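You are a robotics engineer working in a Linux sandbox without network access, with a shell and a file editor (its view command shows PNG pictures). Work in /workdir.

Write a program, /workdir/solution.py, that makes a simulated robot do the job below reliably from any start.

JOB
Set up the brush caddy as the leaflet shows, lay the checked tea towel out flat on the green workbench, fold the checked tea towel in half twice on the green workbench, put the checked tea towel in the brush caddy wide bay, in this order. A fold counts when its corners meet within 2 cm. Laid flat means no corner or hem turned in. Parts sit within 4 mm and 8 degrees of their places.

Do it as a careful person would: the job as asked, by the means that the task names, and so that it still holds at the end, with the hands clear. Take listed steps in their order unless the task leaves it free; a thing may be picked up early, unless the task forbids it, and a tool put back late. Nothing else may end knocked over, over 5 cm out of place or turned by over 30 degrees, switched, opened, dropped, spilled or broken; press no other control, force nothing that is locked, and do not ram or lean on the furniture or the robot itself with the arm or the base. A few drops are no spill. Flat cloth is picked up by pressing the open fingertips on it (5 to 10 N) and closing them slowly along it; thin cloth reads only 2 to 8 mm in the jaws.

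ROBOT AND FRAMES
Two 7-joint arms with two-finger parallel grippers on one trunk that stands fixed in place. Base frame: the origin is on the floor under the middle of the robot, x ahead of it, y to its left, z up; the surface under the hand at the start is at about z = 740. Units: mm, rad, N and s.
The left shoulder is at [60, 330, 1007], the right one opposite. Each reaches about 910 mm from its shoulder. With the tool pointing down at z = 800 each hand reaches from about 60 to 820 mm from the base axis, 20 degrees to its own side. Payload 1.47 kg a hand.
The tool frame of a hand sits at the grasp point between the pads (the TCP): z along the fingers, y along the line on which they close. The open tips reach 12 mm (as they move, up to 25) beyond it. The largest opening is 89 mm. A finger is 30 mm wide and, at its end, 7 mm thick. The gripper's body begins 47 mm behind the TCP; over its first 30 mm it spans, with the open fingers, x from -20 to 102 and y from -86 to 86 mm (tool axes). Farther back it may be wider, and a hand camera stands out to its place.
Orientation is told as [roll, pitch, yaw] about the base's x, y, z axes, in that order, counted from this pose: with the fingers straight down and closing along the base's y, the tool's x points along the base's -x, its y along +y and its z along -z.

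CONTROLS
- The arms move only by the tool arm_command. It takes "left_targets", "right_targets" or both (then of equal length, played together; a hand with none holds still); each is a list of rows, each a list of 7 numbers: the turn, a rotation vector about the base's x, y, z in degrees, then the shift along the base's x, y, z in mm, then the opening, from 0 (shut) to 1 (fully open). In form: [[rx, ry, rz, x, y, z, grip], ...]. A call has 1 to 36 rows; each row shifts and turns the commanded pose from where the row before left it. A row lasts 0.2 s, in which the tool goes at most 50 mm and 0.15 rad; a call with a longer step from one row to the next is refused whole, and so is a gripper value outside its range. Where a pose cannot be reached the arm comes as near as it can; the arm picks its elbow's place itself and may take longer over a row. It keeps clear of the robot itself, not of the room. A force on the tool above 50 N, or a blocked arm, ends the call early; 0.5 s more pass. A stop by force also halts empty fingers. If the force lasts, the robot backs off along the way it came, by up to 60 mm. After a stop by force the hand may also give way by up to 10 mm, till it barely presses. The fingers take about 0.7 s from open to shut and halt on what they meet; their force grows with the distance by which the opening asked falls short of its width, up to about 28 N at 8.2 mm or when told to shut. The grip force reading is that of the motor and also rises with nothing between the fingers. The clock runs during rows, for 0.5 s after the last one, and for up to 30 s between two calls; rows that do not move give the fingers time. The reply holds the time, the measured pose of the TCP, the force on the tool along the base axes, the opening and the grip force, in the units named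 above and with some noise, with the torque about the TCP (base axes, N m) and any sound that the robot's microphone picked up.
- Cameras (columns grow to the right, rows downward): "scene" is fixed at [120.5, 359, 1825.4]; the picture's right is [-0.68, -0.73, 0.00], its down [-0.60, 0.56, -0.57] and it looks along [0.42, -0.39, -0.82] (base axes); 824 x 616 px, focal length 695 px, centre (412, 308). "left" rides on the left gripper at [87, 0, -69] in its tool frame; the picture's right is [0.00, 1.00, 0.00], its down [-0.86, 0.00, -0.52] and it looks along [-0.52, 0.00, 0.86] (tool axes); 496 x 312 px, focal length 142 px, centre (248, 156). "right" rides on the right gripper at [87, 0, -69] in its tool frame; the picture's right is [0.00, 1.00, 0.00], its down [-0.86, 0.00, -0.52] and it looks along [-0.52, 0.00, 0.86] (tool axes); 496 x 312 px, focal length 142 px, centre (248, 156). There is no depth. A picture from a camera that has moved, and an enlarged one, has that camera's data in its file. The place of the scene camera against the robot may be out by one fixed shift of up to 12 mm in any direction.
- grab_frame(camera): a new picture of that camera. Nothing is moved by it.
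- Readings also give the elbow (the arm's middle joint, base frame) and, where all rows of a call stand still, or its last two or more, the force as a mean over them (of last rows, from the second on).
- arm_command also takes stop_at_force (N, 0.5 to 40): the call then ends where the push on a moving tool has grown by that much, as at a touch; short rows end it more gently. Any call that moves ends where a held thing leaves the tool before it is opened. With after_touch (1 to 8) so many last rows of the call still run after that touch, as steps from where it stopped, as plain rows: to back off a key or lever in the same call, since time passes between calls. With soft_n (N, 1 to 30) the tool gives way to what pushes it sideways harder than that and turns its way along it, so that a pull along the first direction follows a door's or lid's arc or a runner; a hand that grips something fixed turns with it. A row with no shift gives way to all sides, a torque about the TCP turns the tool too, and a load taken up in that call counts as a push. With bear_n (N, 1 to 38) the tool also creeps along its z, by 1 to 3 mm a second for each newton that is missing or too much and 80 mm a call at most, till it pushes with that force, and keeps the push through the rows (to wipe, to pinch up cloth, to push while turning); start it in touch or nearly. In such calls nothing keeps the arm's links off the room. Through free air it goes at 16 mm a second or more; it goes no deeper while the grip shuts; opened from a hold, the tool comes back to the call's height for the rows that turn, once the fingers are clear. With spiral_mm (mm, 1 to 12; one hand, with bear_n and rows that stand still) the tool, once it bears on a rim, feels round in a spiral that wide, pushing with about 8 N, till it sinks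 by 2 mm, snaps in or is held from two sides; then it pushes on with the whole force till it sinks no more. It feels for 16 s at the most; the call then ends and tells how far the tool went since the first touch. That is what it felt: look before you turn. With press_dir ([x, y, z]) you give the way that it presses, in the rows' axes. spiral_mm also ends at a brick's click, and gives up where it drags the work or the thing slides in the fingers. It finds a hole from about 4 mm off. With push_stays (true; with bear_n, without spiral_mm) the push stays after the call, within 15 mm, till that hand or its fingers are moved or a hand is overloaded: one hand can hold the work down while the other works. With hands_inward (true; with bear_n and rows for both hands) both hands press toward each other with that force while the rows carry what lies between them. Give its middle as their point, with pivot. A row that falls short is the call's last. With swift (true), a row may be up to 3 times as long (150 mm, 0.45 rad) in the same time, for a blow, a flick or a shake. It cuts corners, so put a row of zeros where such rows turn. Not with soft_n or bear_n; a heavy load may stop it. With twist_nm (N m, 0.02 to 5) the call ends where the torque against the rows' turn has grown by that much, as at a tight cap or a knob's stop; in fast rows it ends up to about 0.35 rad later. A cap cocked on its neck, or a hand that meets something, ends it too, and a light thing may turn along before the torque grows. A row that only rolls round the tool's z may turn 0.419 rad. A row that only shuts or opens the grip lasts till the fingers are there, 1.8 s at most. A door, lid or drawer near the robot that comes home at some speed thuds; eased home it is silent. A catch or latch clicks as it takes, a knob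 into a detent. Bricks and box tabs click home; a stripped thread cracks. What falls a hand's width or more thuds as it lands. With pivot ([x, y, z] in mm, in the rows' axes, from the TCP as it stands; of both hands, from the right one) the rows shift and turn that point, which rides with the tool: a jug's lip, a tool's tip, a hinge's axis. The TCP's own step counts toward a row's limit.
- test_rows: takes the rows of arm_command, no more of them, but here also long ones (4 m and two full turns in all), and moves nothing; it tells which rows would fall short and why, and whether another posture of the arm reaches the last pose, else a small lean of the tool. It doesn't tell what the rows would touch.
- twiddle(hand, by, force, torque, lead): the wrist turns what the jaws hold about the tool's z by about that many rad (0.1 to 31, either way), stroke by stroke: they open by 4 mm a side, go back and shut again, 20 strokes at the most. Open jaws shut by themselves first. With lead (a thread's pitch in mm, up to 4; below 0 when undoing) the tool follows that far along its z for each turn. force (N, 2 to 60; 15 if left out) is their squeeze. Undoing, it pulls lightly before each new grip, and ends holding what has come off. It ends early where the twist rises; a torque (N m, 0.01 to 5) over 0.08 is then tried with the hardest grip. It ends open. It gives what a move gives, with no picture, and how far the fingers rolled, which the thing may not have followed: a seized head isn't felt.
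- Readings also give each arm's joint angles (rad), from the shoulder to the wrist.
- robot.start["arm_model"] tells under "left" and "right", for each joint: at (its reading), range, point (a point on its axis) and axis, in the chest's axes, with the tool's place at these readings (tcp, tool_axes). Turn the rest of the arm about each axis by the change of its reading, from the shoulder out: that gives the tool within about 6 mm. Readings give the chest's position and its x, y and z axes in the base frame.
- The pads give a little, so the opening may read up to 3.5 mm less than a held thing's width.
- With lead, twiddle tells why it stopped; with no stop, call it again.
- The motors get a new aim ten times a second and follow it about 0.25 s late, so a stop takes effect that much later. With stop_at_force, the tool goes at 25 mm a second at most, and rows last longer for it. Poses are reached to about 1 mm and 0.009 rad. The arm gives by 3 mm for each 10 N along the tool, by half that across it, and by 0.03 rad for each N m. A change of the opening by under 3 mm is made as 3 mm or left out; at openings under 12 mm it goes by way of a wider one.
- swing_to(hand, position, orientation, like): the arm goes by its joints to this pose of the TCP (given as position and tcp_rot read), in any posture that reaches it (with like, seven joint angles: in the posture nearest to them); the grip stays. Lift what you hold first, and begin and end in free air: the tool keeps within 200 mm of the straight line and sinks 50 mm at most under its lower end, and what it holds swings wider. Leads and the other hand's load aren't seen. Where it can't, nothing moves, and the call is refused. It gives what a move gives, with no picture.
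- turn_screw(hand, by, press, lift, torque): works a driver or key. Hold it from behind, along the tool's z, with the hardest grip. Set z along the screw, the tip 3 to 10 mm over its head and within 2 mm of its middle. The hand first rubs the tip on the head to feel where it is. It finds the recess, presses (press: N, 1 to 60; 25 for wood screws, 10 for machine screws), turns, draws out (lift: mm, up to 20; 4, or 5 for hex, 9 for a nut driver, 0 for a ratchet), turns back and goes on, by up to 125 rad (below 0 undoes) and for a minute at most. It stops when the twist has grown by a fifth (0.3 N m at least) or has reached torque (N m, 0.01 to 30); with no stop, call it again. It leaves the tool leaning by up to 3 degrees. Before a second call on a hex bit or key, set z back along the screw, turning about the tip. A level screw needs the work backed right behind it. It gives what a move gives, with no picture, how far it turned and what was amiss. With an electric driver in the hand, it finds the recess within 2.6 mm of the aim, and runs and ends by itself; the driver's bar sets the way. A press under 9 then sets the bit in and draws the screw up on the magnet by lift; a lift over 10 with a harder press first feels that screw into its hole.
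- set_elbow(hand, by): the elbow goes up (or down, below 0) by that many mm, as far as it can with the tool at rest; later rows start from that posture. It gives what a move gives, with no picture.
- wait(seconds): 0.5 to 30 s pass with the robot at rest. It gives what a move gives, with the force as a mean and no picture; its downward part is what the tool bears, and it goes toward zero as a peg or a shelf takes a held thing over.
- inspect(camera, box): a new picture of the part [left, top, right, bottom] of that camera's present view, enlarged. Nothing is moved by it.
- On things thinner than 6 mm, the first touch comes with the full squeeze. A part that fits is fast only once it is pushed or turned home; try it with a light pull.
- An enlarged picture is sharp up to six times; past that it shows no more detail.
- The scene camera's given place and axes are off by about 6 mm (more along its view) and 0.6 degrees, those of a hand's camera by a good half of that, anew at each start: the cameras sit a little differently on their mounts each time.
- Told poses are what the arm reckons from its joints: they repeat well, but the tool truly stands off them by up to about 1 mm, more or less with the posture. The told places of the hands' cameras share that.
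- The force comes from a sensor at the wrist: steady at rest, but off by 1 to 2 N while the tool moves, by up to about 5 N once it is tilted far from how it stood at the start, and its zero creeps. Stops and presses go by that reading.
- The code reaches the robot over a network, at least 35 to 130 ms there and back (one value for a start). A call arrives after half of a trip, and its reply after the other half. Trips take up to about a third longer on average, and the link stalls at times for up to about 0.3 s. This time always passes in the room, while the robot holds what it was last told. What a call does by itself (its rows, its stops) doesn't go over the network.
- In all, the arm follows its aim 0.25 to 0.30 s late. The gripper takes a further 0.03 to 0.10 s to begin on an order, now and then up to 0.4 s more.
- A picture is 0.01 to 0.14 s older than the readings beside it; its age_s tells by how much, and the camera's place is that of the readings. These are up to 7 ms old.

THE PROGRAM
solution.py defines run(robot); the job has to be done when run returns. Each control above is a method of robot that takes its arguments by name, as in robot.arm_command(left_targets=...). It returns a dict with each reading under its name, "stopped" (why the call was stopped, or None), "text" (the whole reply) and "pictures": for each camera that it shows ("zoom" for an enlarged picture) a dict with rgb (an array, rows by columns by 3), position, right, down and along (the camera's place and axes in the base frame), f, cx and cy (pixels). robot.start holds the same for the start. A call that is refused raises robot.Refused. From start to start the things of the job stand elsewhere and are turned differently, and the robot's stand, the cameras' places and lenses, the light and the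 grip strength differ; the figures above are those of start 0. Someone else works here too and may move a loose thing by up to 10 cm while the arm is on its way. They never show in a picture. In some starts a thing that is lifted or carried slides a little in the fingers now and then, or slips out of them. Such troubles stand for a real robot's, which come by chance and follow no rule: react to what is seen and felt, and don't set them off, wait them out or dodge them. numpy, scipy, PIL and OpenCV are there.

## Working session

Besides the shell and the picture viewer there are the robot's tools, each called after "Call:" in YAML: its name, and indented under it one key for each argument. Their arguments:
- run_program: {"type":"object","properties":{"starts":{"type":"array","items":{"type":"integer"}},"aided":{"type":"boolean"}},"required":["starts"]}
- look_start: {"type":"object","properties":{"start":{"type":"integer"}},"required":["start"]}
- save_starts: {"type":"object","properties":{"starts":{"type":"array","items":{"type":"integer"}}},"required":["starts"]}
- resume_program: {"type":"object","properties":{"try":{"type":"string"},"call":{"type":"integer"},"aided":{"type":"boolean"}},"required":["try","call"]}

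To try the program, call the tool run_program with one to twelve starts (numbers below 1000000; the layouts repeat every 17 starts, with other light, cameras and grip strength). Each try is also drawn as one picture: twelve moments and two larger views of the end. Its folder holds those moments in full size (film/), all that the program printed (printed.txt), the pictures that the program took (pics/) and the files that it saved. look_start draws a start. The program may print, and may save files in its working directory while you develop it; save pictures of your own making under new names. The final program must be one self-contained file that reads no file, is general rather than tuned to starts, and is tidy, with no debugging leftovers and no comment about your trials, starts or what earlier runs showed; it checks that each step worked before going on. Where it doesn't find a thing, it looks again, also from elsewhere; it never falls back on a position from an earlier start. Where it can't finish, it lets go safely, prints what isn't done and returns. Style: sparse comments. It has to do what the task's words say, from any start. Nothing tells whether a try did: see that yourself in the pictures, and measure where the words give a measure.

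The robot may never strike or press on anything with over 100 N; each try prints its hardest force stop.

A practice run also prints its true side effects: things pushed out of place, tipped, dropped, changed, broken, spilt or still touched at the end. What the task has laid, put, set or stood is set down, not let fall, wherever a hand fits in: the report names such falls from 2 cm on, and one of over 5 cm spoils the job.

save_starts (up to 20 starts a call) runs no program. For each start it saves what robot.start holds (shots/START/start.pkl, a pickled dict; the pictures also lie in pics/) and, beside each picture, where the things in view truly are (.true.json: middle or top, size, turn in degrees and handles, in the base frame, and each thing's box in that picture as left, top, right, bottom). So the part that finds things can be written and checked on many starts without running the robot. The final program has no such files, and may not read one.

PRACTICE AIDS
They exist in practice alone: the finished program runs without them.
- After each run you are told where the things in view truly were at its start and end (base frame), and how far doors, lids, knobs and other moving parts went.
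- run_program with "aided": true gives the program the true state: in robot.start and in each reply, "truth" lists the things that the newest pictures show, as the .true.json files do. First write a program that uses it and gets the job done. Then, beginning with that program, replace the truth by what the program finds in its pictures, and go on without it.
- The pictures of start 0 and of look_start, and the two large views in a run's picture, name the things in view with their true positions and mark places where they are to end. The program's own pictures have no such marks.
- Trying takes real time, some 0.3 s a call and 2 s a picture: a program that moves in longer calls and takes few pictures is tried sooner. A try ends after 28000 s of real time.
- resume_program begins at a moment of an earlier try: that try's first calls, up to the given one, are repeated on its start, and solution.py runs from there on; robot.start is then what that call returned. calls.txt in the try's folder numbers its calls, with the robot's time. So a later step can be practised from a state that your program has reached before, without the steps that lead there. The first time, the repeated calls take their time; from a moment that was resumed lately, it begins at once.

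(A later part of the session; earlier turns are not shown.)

Call:
run_program:
  starts: [102,103,104,106,107,109,110,112,114,115,116,118]
  aided: true

```text
start 102: the program ran to its end; ended at 1697 s after 1034 calls; force stops 1, the hardest at 50 N; side effects: none; picture: runs/102_start102/film.png
truly, at the start (base frame, mm): brush caddy middle [373.0, -60.0, 760.0], turned -93.0 degrees; caddy handle middle [628.0, -101.0, 791.0], turned -89.0 degrees; red tube middle [538.0, 24.0, 783.0], turned -89.0 degrees; red stencil brush middle [593.0, -25.0, 811.0], turned -89.0 degrees; paste stick middle [549.0, -78.0, 787.0], turned -89.0 degrees; yellow tube middle [539.0, -26.0, 783.0], turned -89.0 degrees; yellow stencil brush middle [591.0, 75.0, 811.0], turned -89.0 degrees; paste stick middle [573.0, -131.0, 787.0], turned -131.0 degrees; blue tube middle [695.0, 72.0, 754.0], turned -91.0 degrees; blue stencil brush middle [592.0, 25.0, 811.0], turned -89.0 degrees; paste stick middle [555.0, -242.0, 752.0], turned -175.0 degrees; checked tea towel middle [547.0, -355.0, 762.0], its own corners [[506.0, -242.0, 741.0], [490.0, -346.0, 741.0], [536.0, -460.0, 741.0], [560.0, -295.0, 748.0]], 20% lying open; green workbench top [648.0, -298.0, 740.0], turned -90.0 degrees; brush caddy wide bay top [376.0, -5.0, 748.0], turned -93.0 degrees; small yellow t-shirt middle [519.0, 437.0, 772.0], its own corners (two of the hem, then the upper outer ends) [[428.0, 407.0, 746.0], [515.0, 399.0, 742.0], [593.0, 366.0, 743.0], [487.0, 532.0, 741.0]], the middle of its top edge [608.0, 483.0, 747.0], 23% lying open; brush board middle [579.0, -50.0, 758.0], turned -89.0 degrees
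truly, at the end (base frame, mm): brush caddy middle [375.0, -60.0, 760.0], turned -93.0 degrees; caddy handle middle [374.0, -105.0, 793.0], turned 177.0 degrees; red tube middle [431.0, -138.0, 785.0], turned 46.0 degrees; red stencil brush middle [432.0, -137.0, 827.0], turned -89.0 degrees; paste stick middle [308.0, -182.0, 789.0], turned -119.0 degrees; yellow tube middle [371.0, -135.0, 785.0], turned -12.0 degrees; yellow stencil brush middle [371.0, -134.0, 827.0], turned -119.0 degrees; paste stick middle [370.0, -184.0, 789.0], turned 139.0 degrees; blue tube middle [311.0, -132.0, 785.0], turned 137.0 degrees; blue stencil brush middle [312.0, -132.0, 827.0], turned -135.0 degrees; paste stick middle [428.0, -186.0, 789.0], turned 6.0 degrees; checked tea towel middle [489.0, -356.0, 743.0], its own corners [[351.0, -214.0, 743.0], [327.0, -481.0, 742.0], [604.0, -508.0, 741.0], [614.0, -221.0, 748.0]], 81% lying open; green workbench top [648.0, -298.0, 740.0], turned -90.0 degrees; brush caddy wide bay top [377.0, -5.0, 748.0], turned -93.0 degrees; small yellow t-shirt middle [519.0, 437.0, 772.0], its own corners (two of the hem, then the upper outer ends) [[428.0, 407.0, 746.0], [515.0, 399.0, 742.0], [593.0, 366.0, 743.0], [487.0, 532.0, 741.0]], the middle of its top edge [608.0, 483.0, 747.0], 23% lying open
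Looking again: no blue tube is in sight and in reach.
Looking again: the left hand did not get to its place.
Not done: the towel does not lie flat; the towel is not folded and put in the caddy.

start 103: the program ran to its end; ended at 1658 s after 956 calls; force stops 0; side effects: none; picture: runs/102_start103/film.png
truly, at the start (base frame, mm): brush caddy middle [334.0, -55.0, 760.0], turned -93.0 degrees; caddy handle middle [581.0, -160.0, 791.0], turned -90.0 degrees; red tube middle [493.0, -33.0, 783.0], turned -90.0 degrees; red stencil brush middle [547.0, -83.0, 811.0], turned -90.0 degrees; paste stick middle [503.0, -136.0, 787.0], turned -90.0 degrees; yellow tube middle [493.0, -83.0, 783.0], turned -90.0 degrees; yellow stencil brush middle [547.0, 17.0, 811.0], turned -90.0 degrees; paste stick middle [547.0, -209.0, 787.0], turned -32.0 degrees; blue tube middle [627.0, 70.0, 754.0], turned -51.0 degrees; blue stencil brush middle [547.0, -33.0, 811.0], turned -90.0 degrees; paste stick middle [527.0, -301.0, 752.0], turned -179.0 degrees; checked tea towel middle [369.0, -456.0, 766.0], its own corners [[366.0, -346.0, 741.0], [330.0, -458.0, 742.0], [370.0, -567.0, 741.0], [374.0, -387.0, 781.0]], 18% lying open; green workbench top [598.0, -348.0, 740.0], turned -90.0 degrees; brush caddy wide bay top [337.0, 0.0, 748.0], turned -93.0 degrees; brush board middle [533.0, -108.0, 758.0], turned -90.0 degrees; caddy leaflet middle [783.0, -318.0, 873.0], turned -92.0 degrees
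truly, at the end (base frame, mm): brush caddy middle [330.0, -58.0, 760.0], turned -94.0 degrees; caddy handle middle [326.0, -104.0, 793.0], turned 176.0 degrees; red tube middle [385.0, -138.0, 785.0], turned 44.0 degrees; red stencil brush middle [385.0, -139.0, 827.0], turned -76.0 degrees; paste stick middle [262.0, -179.0, 789.0], turned -120.0 degrees; yellow tube middle [325.0, -133.0, 785.0], turned -15.0 degrees; yellow stencil brush middle [324.0, -133.0, 827.0], turned -121.0 degrees; paste stick middle [381.0, -188.0, 789.0], turned -107.0 degrees; blue tube middle [265.0, -129.0, 785.0], turned -151.0 degrees; blue stencil brush middle [265.0, -129.0, 827.0], turned -106.0 degrees; paste stick middle [321.0, -184.0, 789.0], turned 4.0 degrees; checked tea towel middle [527.0, -409.0, 752.0], its own corners [[579.0, -583.0, 745.0], [405.0, -463.0, 759.0], [520.0, -393.0, 741.0], [526.0, -333.0, 741.0]], 36% lying open; green workbench top [598.0, -348.0, 740.0], turned -90.0 degrees; brush caddy wide bay top [334.0, -3.0, 748.0], turned -94.0 degrees; small yellow t-shirt middle [469.0, 387.0, 772.0], its own corners (two of the hem, then the upper outer ends) [[378.0, 357.0, 746.0], [465.0, 349.0, 742.0], [543.0, 316.0, 743.0], [437.0, 482.0, 741.0]], the middle of its top edge [558.0, 433.0, 747.0], 23% lying open
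Looking again: the towel is out of reach.
Looking again: the towel is out of reach.
Looking again: the towel slipped out.
Not done: the towel does not lie flat; the towel is not folded and put in the caddy.

start 104: the program ran to its end; ended at 1791 s after 1102 calls; force stops 0; side effects: none; picture: runs/102_start104/film.png
truly, at the start (base frame, mm): brush caddy middle [332.0, -84.0, 760.0], turned -94.0 degrees; caddy handle middle [583.0, -126.0, 791.0], turned -88.0 degrees; red tube middle [491.0, -3.0, 783.0], turned -88.0 degrees; red stencil brush middle [546.0, -51.0, 811.0], turned -88.0 degrees; paste stick middle [515.0, -102.0, 787.0], turned -134.0 degrees; yellow tube middle [492.0, -53.0, 783.0], turned -88.0 degrees; yellow stencil brush middle [543.0, 49.0, 811.0], turned -88.0 degrees; paste stick middle [506.0, -157.0, 787.0], turned -88.0 degrees; blue tube middle [647.0, 35.0, 754.0], turned -89.0 degrees; blue stencil brush middle [545.0, -1.0, 811.0], turned -88.0 degrees; paste stick middle [473.0, -315.0, 781.0], turned -117.0 degrees; checked tea towel middle [397.0, -476.0, 761.0], its own corners [[375.0, -360.0, 741.0], [356.0, -478.0, 741.0], [386.0, -593.0, 741.0], [409.0, -405.0, 761.0]], 20% lying open; green workbench top [598.0, -348.0, 740.0], turned -90.0 degrees; brush caddy wide bay top [336.0, -29.0, 748.0], turned -94.0 degrees; brush board middle [533.0, -76.0, 758.0], turned -88.0 degrees; small yellow t-shirt middle [469.0, 387.0, 772.0], its own corners (two of the hem, then the upper outer ends) [[378.0, 357.0, 746.0], [465.0, 349.0, 742.0], [543.0, 316.0, 743.0], [437.0, 482.0, 741.0]], the middle of its top edge [558.0, 433.0, 747.0], 23% lying open
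truly, at the end (base frame, mm): brush caddy middle [328.0, -87.0, 760.0], turned -95.0 degrees; caddy handle middle [324.0, -132.0, 793.0], turned 175.0 degrees; red tube middle [381.0, -167.0, 785.0], turned 46.0 degrees; red stencil brush middle [380.0, -169.0, 827.0], turned -74.0 degrees; paste stick middle [257.0, -205.0, 789.0], turned -150.0 degrees; yellow tube middle [321.0, -162.0, 785.0], turned 1.0 degrees; yellow stencil brush middle [319.0, -163.0, 827.0], turned -121.0 degrees; paste stick middle [315.0, -211.0, 789.0], turned -119.0 degrees; blue tube middle [261.0, -157.0, 785.0], turned -85.0 degrees; blue stencil brush middle [261.0, -158.0, 827.0], turned -104.0 degrees; paste stick middle [377.0, -217.0, 789.0], turned 167.0 degrees; checked tea towel middle [325.0, -30.0, 759.0], its own corners [[245.0, -84.0, 749.0], [244.0, -86.0, 750.0], [242.0, -86.0, 754.0], [257.0, -90.0, 760.0]], 21% lying open; green workbench top [598.0, -348.0, 740.0], turned -90.0 degrees; brush caddy wide bay top [333.0, -32.0, 748.0], turned -95.0 degrees; small yellow t-shirt middle [469.0, 387.0, 772.0], its own corners (two of the hem, then the upper outer ends) [[378.0, 357.0, 746.0], [465.0, 349.0, 742.0], [543.0, 316.0, 743.0], [437.0, 482.0, 741.0]], the middle of its top edge [558.0, 433.0, 747.0], 23% lying open

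start 106: the program ran to its end; ended at 1611 s after 985 calls; force stops 0; side effects: none; picture: runs/102_start106/film.png
truly, at the start (base frame, mm): brush caddy middle [385.0, -44.0, 760.0], turned -87.0 degrees; caddy handle middle [638.0, -51.0, 791.0], turned -91.0 degrees; red tube middle [553.0, 78.0, 783.0], turned -91.0 degrees; red stencil brush middle [606.0, 27.0, 811.0], turned -91.0 degrees; paste stick middle [567.0, -82.0, 787.0], turned 87.0 degrees; yellow tube middle [552.0, 28.0, 783.0], turned -91.0 degrees; yellow stencil brush middle [608.0, 127.0, 811.0], turned -91.0 degrees; paste stick middle [598.0, -132.0, 787.0], turned -86.0 degrees; blue tube middle [652.0, 114.0, 783.0], turned -35.0 degrees; blue stencil brush middle [607.0, 77.0, 811.0], turned -91.0 degrees; paste stick middle [546.0, -270.0, 781.0], turned -51.0 degrees; checked tea towel middle [530.0, -431.0, 764.0], its own corners [[520.0, -323.0, 741.0], [489.0, -437.0, 741.0], [532.0, -535.0, 741.0], [507.0, -369.0, 771.0]], 16% lying open; green workbench top [648.0, -248.0, 740.0], turned -90.0 degrees; brush caddy wide bay top [383.0, 11.0, 748.0], turned -87.0 degrees; small yellow t-shirt middle [519.0, 487.0, 772.0], its own corners (two of the hem, then the upper outer ends) [[428.0, 457.0, 746.0], [515.0, 448.0, 742.0], [594.0, 416.0, 743.0], [487.0, 582.0, 741.0]], the middle of its top edge [608.0, 533.0, 747.0], 23% lying open; brush board middle [592.0, 2.0, 758.0], turned -91.0 degrees
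truly, at the end (base frame, mm): brush caddy middle [385.0, -44.0, 760.0], turned -87.0 degrees; caddy handle middle [387.0, -90.0, 793.0], turned -177.0 degrees; red tube middle [448.0, -117.0, 785.0], turned 45.0 degrees; red stencil brush middle [447.0, -118.0, 827.0], turned -91.0 degrees; paste stick middle [330.0, -171.0, 789.0], turned 56.0 degrees; yellow tube middle [388.0, -120.0, 785.0], turned -15.0 degrees; yellow stencil brush middle [388.0, -120.0, 827.0], turned -136.0 degrees; paste stick middle [452.0, -167.0, 789.0], turned -161.0 degrees; blue tube middle [328.0, -122.0, 785.0], turned -96.0 degrees; blue stencil brush middle [327.0, -123.0, 827.0], turned -137.0 degrees; paste stick middle [392.0, -169.0, 789.0], turned -125.0 degrees; checked tea towel middle [369.0, 12.0, 756.0], its own corners [[294.0, -51.0, 762.0], [307.0, -57.0, 759.0], [304.0, -67.0, 749.0], [300.0, -64.0, 758.0]], 24% lying open; green workbench top [648.0, -248.0, 740.0], turned -90.0 degrees; brush caddy wide bay top [382.0, 11.0, 748.0], turned -87.0 degrees; small yellow t-shirt middle [519.0, 487.0, 772.0], its own corners (two of the hem, then the upper outer ends) [[428.0, 457.0, 746.0], [515.0, 448.0, 742.0], [594.0, 416.0, 743.0], [487.0, 582.0, 741.0]], the middle of its top edge [608.0, 533.0, 747.0], 23% lying open
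Beginning again with the towel: the corners of the second fold do not meet.

start 107: the program ran to its end; ended at 1714 s after 1022 calls; force stops 0; side effects: none; picture: runs/102_start107/film.png
truly, at the start (base frame, mm): brush caddy middle [375.0, -221.0, 760.0], turned -86.0 degrees; caddy handle middle [631.0, -273.0, 791.0], turned -89.0 degrees; red tube middle [646.0, -4.0, 754.0], turned 152.0 degrees; red stencil brush middle [596.0, -197.0, 811.0], turned -89.0 degrees; paste stick middle [553.0, -250.0, 787.0], turned -89.0 degrees; yellow tube middle [542.0, -197.0, 783.0], turned -89.0 degrees; yellow stencil brush middle [595.0, -97.0, 811.0], turned -89.0 degrees; paste stick middle [598.0, -298.0, 787.0], turned 150.0 degrees; blue tube middle [541.0, -97.0, 783.0], turned -89.0 degrees; blue stencil brush middle [596.0, -147.0, 811.0], turned -89.0 degrees; paste stick middle [576.0, -416.0, 781.0], turned 14.0 degrees; checked tea towel middle [465.0, -587.0, 763.0], its own corners [[423.0, -467.0, 741.0], [415.0, -575.0, 741.0], [473.0, -690.0, 741.0], [453.0, -535.0, 774.0]], 19% lying open; green workbench top [648.0, -448.0, 740.0], turned -90.0 degrees; brush caddy wide bay top [371.0, -166.0, 748.0], turned -86.0 degrees; small yellow t-shirt middle [519.0, 287.0, 772.0], its own corners (two of the hem, then the upper outer ends) [[428.0, 257.0, 746.0], [515.0, 249.0, 742.0], [593.0, 216.0, 743.0], [487.0, 382.0, 741.0]], the middle of its top edge [608.0, 333.0, 747.0], 23% lying open; brush board middle [582.0, -222.0, 758.0], turned -89.0 degrees
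truly, at the end (base frame, mm): brush caddy middle [372.0, -224.0, 760.0], turned -86.0 degrees; caddy handle middle [376.0, -270.0, 793.0], turned -176.0 degrees; red tube middle [437.0, -296.0, 785.0], turned -10.0 degrees; red stencil brush middle [437.0, -298.0, 827.0], turned -104.0 degrees; paste stick middle [321.0, -353.0, 789.0], turned -164.0 degrees; yellow tube middle [377.0, -300.0, 785.0], turned 120.0 degrees; yellow stencil brush middle [377.0, -301.0, 827.0], turned -119.0 degrees; paste stick middle [441.0, -345.0, 789.0], turned 90.0 degrees; blue tube middle [317.0, -304.0, 785.0], turned 136.0 degrees; blue stencil brush middle [316.0, -304.0, 827.0], turned -104.0 degrees; paste stick middle [380.0, -350.0, 789.0], turned -46.0 degrees; checked tea towel middle [369.0, -437.0, 747.0], its own corners [[281.0, -488.0, 746.0], [294.0, -497.0, 747.0], [292.0, -497.0, 744.0], [284.0, -493.0, 741.0]], 23% lying open; green workbench top [648.0, -448.0, 740.0], turned -90.0 degrees; brush caddy wide bay top [369.0, -169.0, 748.0], turned -86.0 degrees; small yellow t-shirt middle [519.0, 287.0, 772.0], its own corners (two of the hem, then the upper outer ends) [[428.0, 257.0, 746.0], [515.0, 249.0, 742.0], [593.0, 216.0, 743.0], [487.0, 382.0, 741.0]], the middle of its top edge [608.0, 333.0, 747.0], 23% lying open
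Beginning again with the towel: the corners of the first fold do not meet.
Beginning again with the towel: the corners of the second fold do not meet.
Not done: the towel does not lie flat; the towel is not folded and put in the caddy.

start 109: the program ran to its end; ended at 1632 s after 967 calls; force stops 0; side effects: none; picture: runs/102_start109/film.png
truly, at the start (base frame, mm): brush caddy middle [371.0, -101.0, 761.0], turned -92.0 degrees; caddy handle middle [633.0, -92.0, 791.0], turned -88.0 degrees; red tube middle [637.0, 95.0, 783.0], turned -5.0 degrees; red stencil brush middle [596.0, -16.0, 811.0], turned -88.0 degrees; paste stick middle [529.0, -88.0, 787.0], turned -86.0 degrees; yellow tube middle [542.0, -18.0, 783.0], turned -88.0 degrees; yellow stencil brush middle [592.0, 84.0, 811.0], turned -88.0 degrees; paste stick middle [597.0, -88.0, 787.0], turned 92.0 degrees; blue tube middle [538.0, 82.0, 783.0], turned -88.0 degrees; blue stencil brush middle [594.0, 34.0, 811.0], turned -88.0 degrees; paste stick middle [543.0, -276.0, 781.0], turned 168.0 degrees; checked tea towel middle [437.0, -359.0, 763.0], its own corners [[466.0, -254.0, 740.0], [408.0, -361.0, 741.0], [436.0, -459.0, 741.0], [380.0, -380.0, 753.0]], 16% lying open; green workbench top [648.0, -298.0, 740.0], turned -90.0 degrees; brush caddy wide bay top [373.0, -46.0, 749.0], turned -92.0 degrees; brush board middle [583.0, -41.0, 758.0], turned -88.0 degrees; small yellow t-shirt middle [519.0, 437.0, 772.0], its own corners (two of the hem, then the upper outer ends) [[428.0, 407.0, 746.0], [515.0, 398.0, 742.0], [594.0, 366.0, 743.0], [487.0, 532.0, 741.0]], the middle of its top edge [608.0, 483.0, 747.0], 23% lying open
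truly, at the end (base frame, mm): brush caddy middle [374.0, -101.0, 760.0], turned -91.0 degrees; caddy handle middle [372.0, -147.0, 793.0], turned 179.0 degrees; red tube middle [432.0, -178.0, 785.0], turned -48.0 degrees; red stencil brush middle [430.0, -178.0, 827.0], turned -86.0 degrees; paste stick middle [310.0, -224.0, 789.0], turned -115.0 degrees; yellow tube middle [372.0, -176.0, 785.0], turned 30.0 degrees; yellow stencil brush middle [372.0, -176.0, 827.0], turned -118.0 degrees; paste stick middle [430.0, -226.0, 789.0], turned 19.0 degrees; blue tube middle [312.0, -175.0, 785.0], turned 33.0 degrees; blue stencil brush middle [312.0, -176.0, 827.0], turned -132.0 degrees; paste stick middle [370.0, -227.0, 789.0], turned 93.0 degrees; checked tea towel middle [471.0, -379.0, 743.0], its own corners [[320.0, -532.0, 746.0], [313.0, -255.0, 742.0], [619.0, -221.0, 741.0], [618.0, -509.0, 756.0]], 92% lying open; green workbench top [648.0, -298.0, 740.0], turned -90.0 degrees; brush caddy wide bay top [375.0, -46.0, 748.0], turned -91.0 degrees; small yellow t-shirt middle [519.0, 437.0, 772.0], its own corners (two of the hem, then the upper outer ends) [[428.0, 407.0, 746.0], [515.0, 398.0, 742.0], [594.0, 366.0, 743.0], [487.0, 532.0, 741.0]], the middle of its top edge [608.0, 483.0, 747.0], 23% lying open
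Beginning again with the towel: the corners of the second fold do not meet.
Looking again: the left hand did not get to its place.
Looking again: the left hand did not get to its place.
Beginning again with the towel: the corners of the second fold do not meet.
Not done: the towel does not lie flat; the towel is not folded and put in the caddy.

start 110: the program ran to its end; ended at 1679 s after 982 calls; force stops 0; side effects: none; picture: runs/102_start110/film.png
truly, at the start (base frame, mm): brush caddy middle [382.0, -82.0, 760.0], turned -86.0 degrees; caddy handle middle [631.0, -110.0, 791.0], turned -90.0 degrees; red tube middle [543.0, 17.0, 783.0], turned -90.0 degrees; red stencil brush middle [597.0, -33.0, 811.0], turned -90.0 degrees; paste stick middle [589.0, -85.0, 787.0], turned 156.0 degrees; yellow tube middle [543.0, -33.0, 783.0], turned -90.0 degrees; yellow stencil brush middle [597.0, 67.0, 811.0], turned -90.0 degrees; paste stick middle [553.0, -138.0, 787.0], turned -90.0 degrees; blue tube middle [703.0, 74.0, 754.0], turned -96.0 degrees; blue stencil brush middle [597.0, 17.0, 811.0], turned -90.0 degrees; paste stick middle [567.0, -261.0, 781.0], turned 5.0 degrees; checked tea towel middle [468.0, -439.0, 761.0], its own corners [[432.0, -319.0, 741.0], [421.0, -436.0, 741.0], [453.0, -550.0, 741.0], [480.0, -382.0, 742.0]], 20% lying open; green workbench top [648.0, -298.0, 740.0], turned -90.0 degrees; brush caddy wide bay top [379.0, -27.0, 748.0], turned -86.0 degrees; small yellow t-shirt middle [519.0, 437.0, 772.0], its own corners (two of the hem, then the upper outer ends) [[428.0, 407.0, 746.0], [515.0, 399.0, 742.0], [593.0, 366.0, 743.0], [487.0, 532.0, 741.0]], the middle of its top edge [608.0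, 483.0, 747.0], 23% lying open; brush board middle [583.0, -58.0, 758.0], turned -90.0 degrees
truly, at the end (base frame, mm): brush caddy middle [383.0, -84.0, 760.0], turned -86.0 degrees; caddy handle middle [387.0, -130.0, 793.0], turned -176.0 degrees; red tube middle [448.0, -156.0, 785.0], turned 136.0 degrees; red stencil brush middle [447.0, -156.0, 827.0], turned -74.0 degrees; paste stick middle [331.0, -212.0, 789.0], turned 81.0 degrees; yellow tube middle [388.0, -159.0, 785.0], turned -13.0 degrees; yellow stencil brush middle [387.0, -160.0, 827.0], turned -119.0 degrees; paste stick middle [451.0, -204.0, 789.0], turned -165.0 degrees; blue tube middle [328.0, -165.0, 785.0], turned -144.0 degrees; blue stencil brush middle [327.0, -162.0, 827.0], turned -105.0 degrees; paste stick middle [392.0, -208.0, 789.0], turned -84.0 degrees; checked tea towel middle [369.0, -23.0, 759.0], its own corners [[291.0, -70.0, 752.0], [291.0, -83.0, 749.0], [293.0, -93.0, 749.0], [305.0, -79.0, 759.0]], 24% lying open; green workbench top [648.0, -298.0, 740.0], turned -90.0 degrees; brush caddy wide bay top [379.0, -29.0, 748.0], turned -86.0 degrees; small yellow t-shirt middle [519.0, 437.0, 772.0], its own corners (two of the hem, then the upper outer ends) [[428.0, 407.0, 746.0], [515.0, 399.0, 742.0], [593.0, 366.0, 743.0], [487.0, 532.0, 741.0]], the middle of its top edge [608.0, 483.0, 747.0], 23% lying open

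start 112: the program ran to its end; ended at 1591 s after 967 calls; force stops 0; side effects: none; picture: runs/102_start112/film.png
truly, at the start (base frame, mm): brush caddy middle [330.0, -152.0, 760.0], turned -88.0 degrees; caddy handle middle [581.0, -210.0, 791.0], turned -90.0 degrees; red tube middle [540.0, -183.0, 783.0], turned -33.0 degrees; red stencil brush middle [547.0, -133.0, 811.0], turned -90.0 degrees; paste stick middle [586.0, -17.0, 787.0], turned 156.0 degrees; yellow tube middle [652.0, -35.0, 754.0], turned 95.0 degrees; yellow stencil brush middle [547.0, -33.0, 811.0], turned -90.0 degrees; paste stick middle [503.0, -238.0, 787.0], turned -90.0 degrees; blue tube middle [493.0, -33.0, 783.0], turned -90.0 degrees; blue stencil brush middle [547.0, -83.0, 811.0], turned -90.0 degrees; paste stick middle [517.0, -416.0, 781.0], turned 28.0 degrees; checked tea towel middle [475.0, -541.0, 763.0], its own corners [[434.0, -424.0, 741.0], [423.0, -546.0, 741.0], [454.0, -649.0, 743.0], [475.0, -495.0, 777.0]], 21% lying open; green workbench top [598.0, -398.0, 740.0], turned -90.0 degrees; brush caddy wide bay top [327.0, -97.0, 748.0], turned -88.0 degrees; small yellow t-shirt middle [469.0, 337.0, 772.0], its own corners (two of the hem, then the upper outer ends) [[378.0, 307.0, 746.0], [465.0, 299.0, 742.0], [543.0, 266.0, 743.0], [437.0, 432.0, 741.0]], the middle of its top edge [558.0, 383.0, 747.0], 23% lying open; brush board middle [533.0, -158.0, 758.0], turned -90.0 degrees
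truly, at the end (base frame, mm): brush caddy middle [329.0, -149.0, 760.0], turned -87.0 degrees; caddy handle middle [331.0, -195.0, 793.0], turned -177.0 degrees; red tube middle [392.0, -222.0, 785.0], turned 73.0 degrees; red stencil brush middle [394.0, -221.0, 827.0], turned -89.0 degrees; paste stick middle [274.0, -279.0, 789.0], turned 112.0 degrees; yellow tube middle [333.0, -225.0, 785.0], turned 127.0 degrees; yellow stencil brush middle [332.0, -225.0, 827.0], turned -119.0 degrees; paste stick middle [396.0, -269.0, 789.0], turned -164.0 degrees; blue tube middle [272.0, -228.0, 785.0], turned 16.0 degrees; blue stencil brush middle [272.0, -228.0, 827.0], turned -120.0 degrees; paste stick middle [335.0, -274.0, 789.0], turned -17.0 degrees; checked tea towel middle [460.0, -406.0, 746.0], its own corners [[602.0, -565.0, 743.0], [606.0, -291.0, 753.0], [317.0, -307.0, 742.0], [290.0, -517.0, 741.0]], 80% lying open; green workbench top [598.0, -398.0, 740.0], turned -90.0 degrees; brush caddy wide bay top [326.0, -94.0, 748.0], turned -87.0 degrees; small yellow t-shirt middle [469.0, 337.0, 772.0], its own corners (two of the hem, then the upper outer ends) [[378.0, 307.0, 746.0], [465.0, 299.0, 742.0], [543.0, 266.0, 743.0], [437.0, 432.0, 741.0]], the middle of its top edge [558.0, 383.0, 747.0], 23% lying open
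Beginning again with the towel: the corners of the second fold do not meet.
Not done: the towel does not lie flat; the towel is not folded and put in the caddy.

start 114: the program ran to its end; ended at 1585 s after 994 calls; force stops 0; side effects: none; picture: runs/102_start114/film.png
truly, at the start (base frame, mm): brush caddy middle [326.0, 20.0, 760.0], turned -90.0 degrees; caddy handle middle [574.0, -73.0, 791.0], turned -89.0 degrees; red tube middle [522.0, -38.0, 783.0], turned 165.0 degrees; red stencil brush middle [539.0, 3.0, 811.0], turned -89.0 degrees; paste stick middle [516.0, -97.0, 787.0], turned 75.0 degrees; yellow tube middle [577.0, 118.0, 783.0], turned 94.0 degrees; yellow stencil brush middle [538.0, 103.0, 811.0], turned -89.0 degrees; paste stick middle [539.0, -162.0, 787.0], turned 27.0 degrees; blue tube middle [514.0, 183.0, 754.0], turned 177.0 degrees; blue stencil brush middle [538.0, 53.0, 811.0], turned -89.0 degrees; paste stick middle [450.0, -208.0, 781.0], turned -74.0 degrees; checked tea towel middle [430.0, -387.0, 764.0], its own corners [[405.0, -275.0, 741.0], [386.0, -383.0, 741.0], [425.0, -487.0, 741.0], [416.0, -331.0, 779.0]], 18% lying open; green workbench top [598.0, -248.0, 740.0], turned -90.0 degrees; brush caddy wide bay top [326.0, 75.0, 748.0], turned -90.0 degrees; brush board middle [525.0, -22.0, 758.0], turned -89.0 degrees; small yellow t-shirt middle [469.0, 487.0, 772.0], its own corners (two of the hem, then the upper outer ends) [[378.0, 457.0, 746.0], [465.0, 448.0, 742.0], [544.0, 416.0, 743.0], [437.0, 582.0, 741.0]], the middle of its top edge [558.0, 533.0, 747.0], 23% lying open
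truly, at the end (base frame, mm): brush caddy middle [326.0, 20.0, 760.0], turned -90.0 degrees; caddy handle middle [326.0, -26.0, 793.0], turned 180.0 degrees; red tube middle [386.0, -57.0, 785.0], turned -152.0 degrees; red stencil brush middle [386.0, -55.0, 827.0], turned -105.0 degrees; paste stick middle [265.0, -104.0, 789.0], turned 45.0 degrees; yellow tube middle [326.0, -57.0, 785.0], turned 49.0 degrees; yellow stencil brush middle [325.0, -55.0, 827.0], turned -119.0 degrees; paste stick middle [386.0, -107.0, 789.0], turned -63.0 degrees; blue tube middle [266.0, -56.0, 785.0], turned 141.0 degrees; blue stencil brush middle [266.0, -57.0, 827.0], turned -104.0 degrees; paste stick middle [325.0, -104.0, 789.0], turned -89.0 degrees; checked tea towel middle [447.0, -385.0, 744.0], its own corners [[295.0, -241.0, 743.0], [303.0, -535.0, 741.0], [573.0, -527.0, 741.0], [568.0, -239.0, 743.0]], 84% lying open; green workbench top [598.0, -248.0, 740.0], turned -90.0 degrees; brush caddy wide bay top [326.0, 75.0, 748.0], turned -90.0 degrees; small yellow t-shirt middle [469.0, 487.0, 772.0], its own corners (two of the hem, then the upper outer ends) [[378.0, 457.0, 746.0], [465.0, 448.0, 742.0], [544.0, 416.0, 743.0], [437.0, 582.0, 741.0]], the middle of its top edge [558.0, 533.0, 747.0], 23% lying open
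Beginning again with the towel: the corners of the second fold do not meet.
Not done: the towel does not lie flat; the towel is not folded and put in the caddy.

start 115: the program ran to its end; ended at 1625 s after 957 calls; force stops 0; side effects: none; picture: runs/102_start115/film.png
truly, at the start (base frame, mm): brush caddy middle [430.0, -126.0, 760.0], turned 87.0 degrees; caddy handle middle [681.0, -160.0, 791.0], turned -90.0 degrees; red tube middle [593.0, -33.0, 783.0], turned -90.0 degrees; red stencil brush middle [647.0, -83.0, 811.0], turned -90.0 degrees; paste stick middle [576.0, -111.0, 787.0], turned -172.0 degrees; yellow tube middle [647.0, -231.0, 783.0], turned -91.0 degrees; yellow stencil brush middle [647.0, 17.0, 811.0], turned -90.0 degrees; paste stick middle [581.0, -224.0, 787.0], turned 119.0 degrees; blue tube middle [593.0, 17.0, 783.0], turned -90.0 degrees; blue stencil brush middle [647.0, -33.0, 811.0], turned -90.0 degrees; paste stick middle [603.0, -383.0, 781.0], turned 27.0 degrees; checked tea towel middle [566.0, -444.0, 762.0], its own corners [[559.0, -327.0, 741.0], [524.0, -436.0, 741.0], [550.0, -545.0, 741.0], [552.0, -392.0, 774.0]], 18% lying open; green workbench top [698.0, -348.0, 740.0], turned -90.0 degrees; brush caddy wide bay top [427.0, -181.0, 748.0], turned 87.0 degrees; small yellow t-shirt middle [569.0, 387.0, 772.0], its own corners (two of the hem, then the upper outer ends) [[478.0, 357.0, 746.0], [565.0, 349.0, 742.0], [643.0, 316.0, 743.0], [537.0, 482.0, 741.0]], the middle of its top edge [658.0, 433.0, 747.0], 23% lying open; brush board middle [633.0, -108.0, 758.0], turned -90.0 degrees
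truly, at the end (base frame, mm): brush caddy middle [429.0, -123.0, 760.0], turned 88.0 degrees; caddy handle middle [431.0, -77.0, 793.0], turned 178.0 degrees; red tube middle [371.0, -45.0, 785.0], turned 45.0 degrees; red stencil brush middle [372.0, -44.0, 827.0], turned -45.0 degrees; paste stick middle [374.0, 5.0, 789.0], turned -127.0 degrees; yellow tube middle [432.0, -47.0, 785.0], turned -61.0 degrees; yellow stencil brush middle [431.0, -48.0, 827.0], turned -105.0 degrees; paste stick middle [494.0, 1.0, 789.0], turned 164.0 degrees; blue tube middle [492.0, -49.0, 785.0], turned 179.0 degrees; blue stencil brush middle [494.0, -48.0, 827.0], turned -74.0 degrees; paste stick middle [435.0, 3.0, 789.0], turned 102.0 degrees; checked tea towel middle [416.0, -399.0, 745.0], its own corners [[348.0, -474.0, 741.0], [346.0, -469.0, 745.0], [320.0, -449.0, 746.0], [344.0, -466.0, 745.0]], 28% lying open; green workbench top [698.0, -348.0, 740.0], turned -90.0 degrees; brush caddy wide bay top [427.0, -178.0, 748.0], turned 88.0 degrees; small yellow t-shirt middle [569.0, 387.0, 772.0], its own corners (two of the hem, then the upper outer ends) [[478.0, 357.0, 746.0], [565.0, 349.0, 742.0], [643.0, 316.0, 743.0], [537.0, 482.0, 741.0]], the middle of its top edge [658.0, 433.0, 747.0], 23% lying open
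Beginning again with the towel: the corners of the second fold do not meet.
Beginning again with the towel: the corners of the second fold do not meet.
Beginning again with the towel: the corners of the second fold do not meet.
Not done: the towel does not lie flat; the towel is not folded and put in the caddy.

start 116: the program ran to its end; ended at 1597 s after 964 calls; force stops 0; side effects: none; picture: runs/102_start116/film.png
truly, at the start (base frame, mm): brush caddy middle [431.0, -206.0, 760.0], turned -87.0 degrees; caddy handle middle [689.0, -199.0, 791.0], turned -91.0 degrees; red tube middle [603.0, -70.0, 783.0], turned -91.0 degrees; red stencil brush middle [656.0, -121.0, 811.0], turned -91.0 degrees; paste stick middle [651.0, -292.0, 787.0], turned -180.0 degrees; yellow tube middle [602.0, -120.0, 783.0], turned -91.0 degrees; yellow stencil brush middle [658.0, -21.0, 811.0], turned -91.0 degrees; paste stick middle [610.0, -225.0, 787.0], turned -91.0 degrees; blue tube middle [604.0, -20.0, 783.0], turned -91.0 degrees; blue stencil brush middle [657.0, -71.0, 811.0], turned -91.0 degrees; paste stick middle [610.0, -337.0, 752.0], turned -175.0 degrees; checked tea towel middle [594.0, -505.0, 760.0], its own corners [[564.0, -395.0, 741.0], [547.0, -505.0, 741.0], [591.0, -603.0, 741.0], [581.0, -440.0, 764.0]], 19% lying open; green workbench top [698.0, -398.0, 740.0], turned -90.0 degrees; brush caddy wide bay top [428.0, -151.0, 748.0], turned -87.0 degrees; small yellow t-shirt middle [569.0, 337.0, 772.0], its own corners (two of the hem, then the upper outer ends) [[478.0, 307.0, 746.0], [565.0, 299.0, 742.0], [643.0, 266.0, 743.0], [537.0, 432.0, 741.0]], the middle of its top edge [658.0, 383.0, 747.0], 23%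 lying open; brush board middle [642.0, -146.0, 758.0], turned -91.0 degrees
truly, at the end (base frame, mm): brush caddy middle [433.0, -205.0, 760.0], turned -85.0 degrees; caddy handle middle [437.0, -251.0, 793.0], turned -175.0 degrees; red tube middle [499.0, -276.0, 785.0], turned 90.0 degrees; red stencil brush middle [497.0, -276.0, 827.0], turned -105.0 degrees; paste stick middle [503.0, -323.0, 789.0], turned 123.0 degrees; yellow tube middle [440.0, -281.0, 785.0], turned 32.0 degrees; yellow stencil brush middle [439.0, -282.0, 827.0], turned -120.0 degrees; paste stick middle [443.0, -329.0, 789.0], turned -172.0 degrees; blue tube middle [380.0, -286.0, 785.0], turned 161.0 degrees; blue stencil brush middle [378.0, -287.0, 827.0], turned -105.0 degrees; paste stick middle [385.0, -335.0, 789.0], turned 73.0 degrees; checked tea towel middle [403.0, -418.0, 748.0], its own corners [[544.0, -544.0, 741.0], [542.0, -352.0, 741.0], [284.0, -293.0, 726.0], [343.0, -519.0, 746.0]], 53% lying open; green workbench top [698.0, -398.0, 740.0], turned -90.0 degrees; brush caddy wide bay top [429.0, -150.0, 748.0], turned -85.0 degrees; small yellow t-shirt middle [569.0, 337.0, 772.0], its own corners (two of the hem, then the upper outer ends) [[478.0, 307.0, 746.0], [565.0, 299.0, 742.0], [643.0, 266.0, 743.0], [537.0, 432.0, 741.0]], the middle of its top edge [658.0, 383.0, 747.0], 23% lying open
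Not done: the towel does not lie flat; the towel is not folded and put in the caddy.

start 118: the program ran to its end; ended at 1397 s after 820 calls; force stops 0; side effects: none; picture: runs/102_start118/film.png
truly, at the start (base frame, mm): brush caddy middle [341.0, -121.0, 760.0], turned -89.0 degrees; caddy handle middle [581.0, -144.0, 791.0], turned -92.0 degrees; red tube middle [652.0, 26.0, 754.0], turned 89.0 degrees; red stencil brush middle [549.0, -66.0, 811.0], turned -92.0 degrees; paste stick middle [520.0, -127.0, 787.0], turned 13.0 degrees; yellow tube middle [495.0, -64.0, 783.0], turned -92.0 degrees; yellow stencil brush middle [552.0, 34.0, 811.0], turned -92.0 degrees; paste stick middle [541.0, -177.0, 787.0], turned -28.0 degrees; blue tube middle [498.0, 36.0, 783.0], turned -92.0 degrees; blue stencil brush middle [551.0, -16.0, 811.0], turned -92.0 degrees; paste stick middle [514.0, -299.0, 781.0], turned -174.0 degrees; checked tea towel middle [431.0, -452.0, 764.0], its own corners [[402.0, -338.0, 741.0], [380.0, -446.0, 741.0], [416.0, -550.0, 741.0], [407.0, -407.0, 778.0]], 19% lying open; green workbench top [598.0, -348.0, 740.0], turned -90.0 degrees; brush caddy wide bay top [340.0, -66.0, 748.0], turned -89.0 degrees; small yellow t-shirt middle [469.0, 387.0, 772.0], its own corners (two of the hem, then the upper outer ends) [[378.0, 357.0, 746.0], [465.0, 349.0, 742.0], [543.0, 316.0, 743.0], [437.0, 482.0, 741.0]], the middle of its top edge [558.0, 433.0, 747.0], 23% lying open; brush board middle [534.0, -90.0, 758.0], turned -92.0 degrees
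truly, at the end (base frame, mm): brush caddy middle [340.0, -121.0, 760.0], turned -89.0 degrees; caddy handle middle [340.0, -167.0, 793.0], turned -179.0 degrees; red tube middle [401.0, -195.0, 785.0], turned -31.0 degrees; red stencil brush middle [401.0, -196.0, 827.0], turned -92.0 degrees; paste stick middle [282.0, -247.0, 789.0], turned -17.0 degrees; yellow tube middle [342.0, -196.0, 785.0], turned 27.0 degrees; yellow stencil brush middle [339.0, -195.0, 827.0], turned -123.0 degrees; paste stick middle [402.0, -244.0, 789.0], turned -88.0 degrees; blue tube middle [281.0, -197.0, 785.0], turned 27.0 degrees; blue stencil brush middle [281.0, -198.0, 827.0], turned -107.0 degrees; paste stick middle [343.0, -246.0, 789.0], turned 112.0 degrees; checked tea towel middle [337.0, -61.0, 757.0], its own corners [[264.0, -123.0, 762.0], [280.0, -121.0, 769.0], [265.0, -130.0, 749.0], [266.0, -130.0, 755.0]], 22% lying open; green workbench top [598.0, -348.0, 740.0], turned -90.0 degrees; brush caddy wide bay top [339.0, -66.0, 748.0], turned -89.0 degrees; small yellow t-shirt middle [469.0, 387.0, 772.0], its own corners (two of the hem, then the upper outer ends) [[378.0, 357.0, 746.0], [465.0, 349.0, 742.0], [543.0, 316.0, 743.0], [437.0, 482.0, 741.0]], the middle of its top edge [558.0, 433.0, 747.0], 23% lying open
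```

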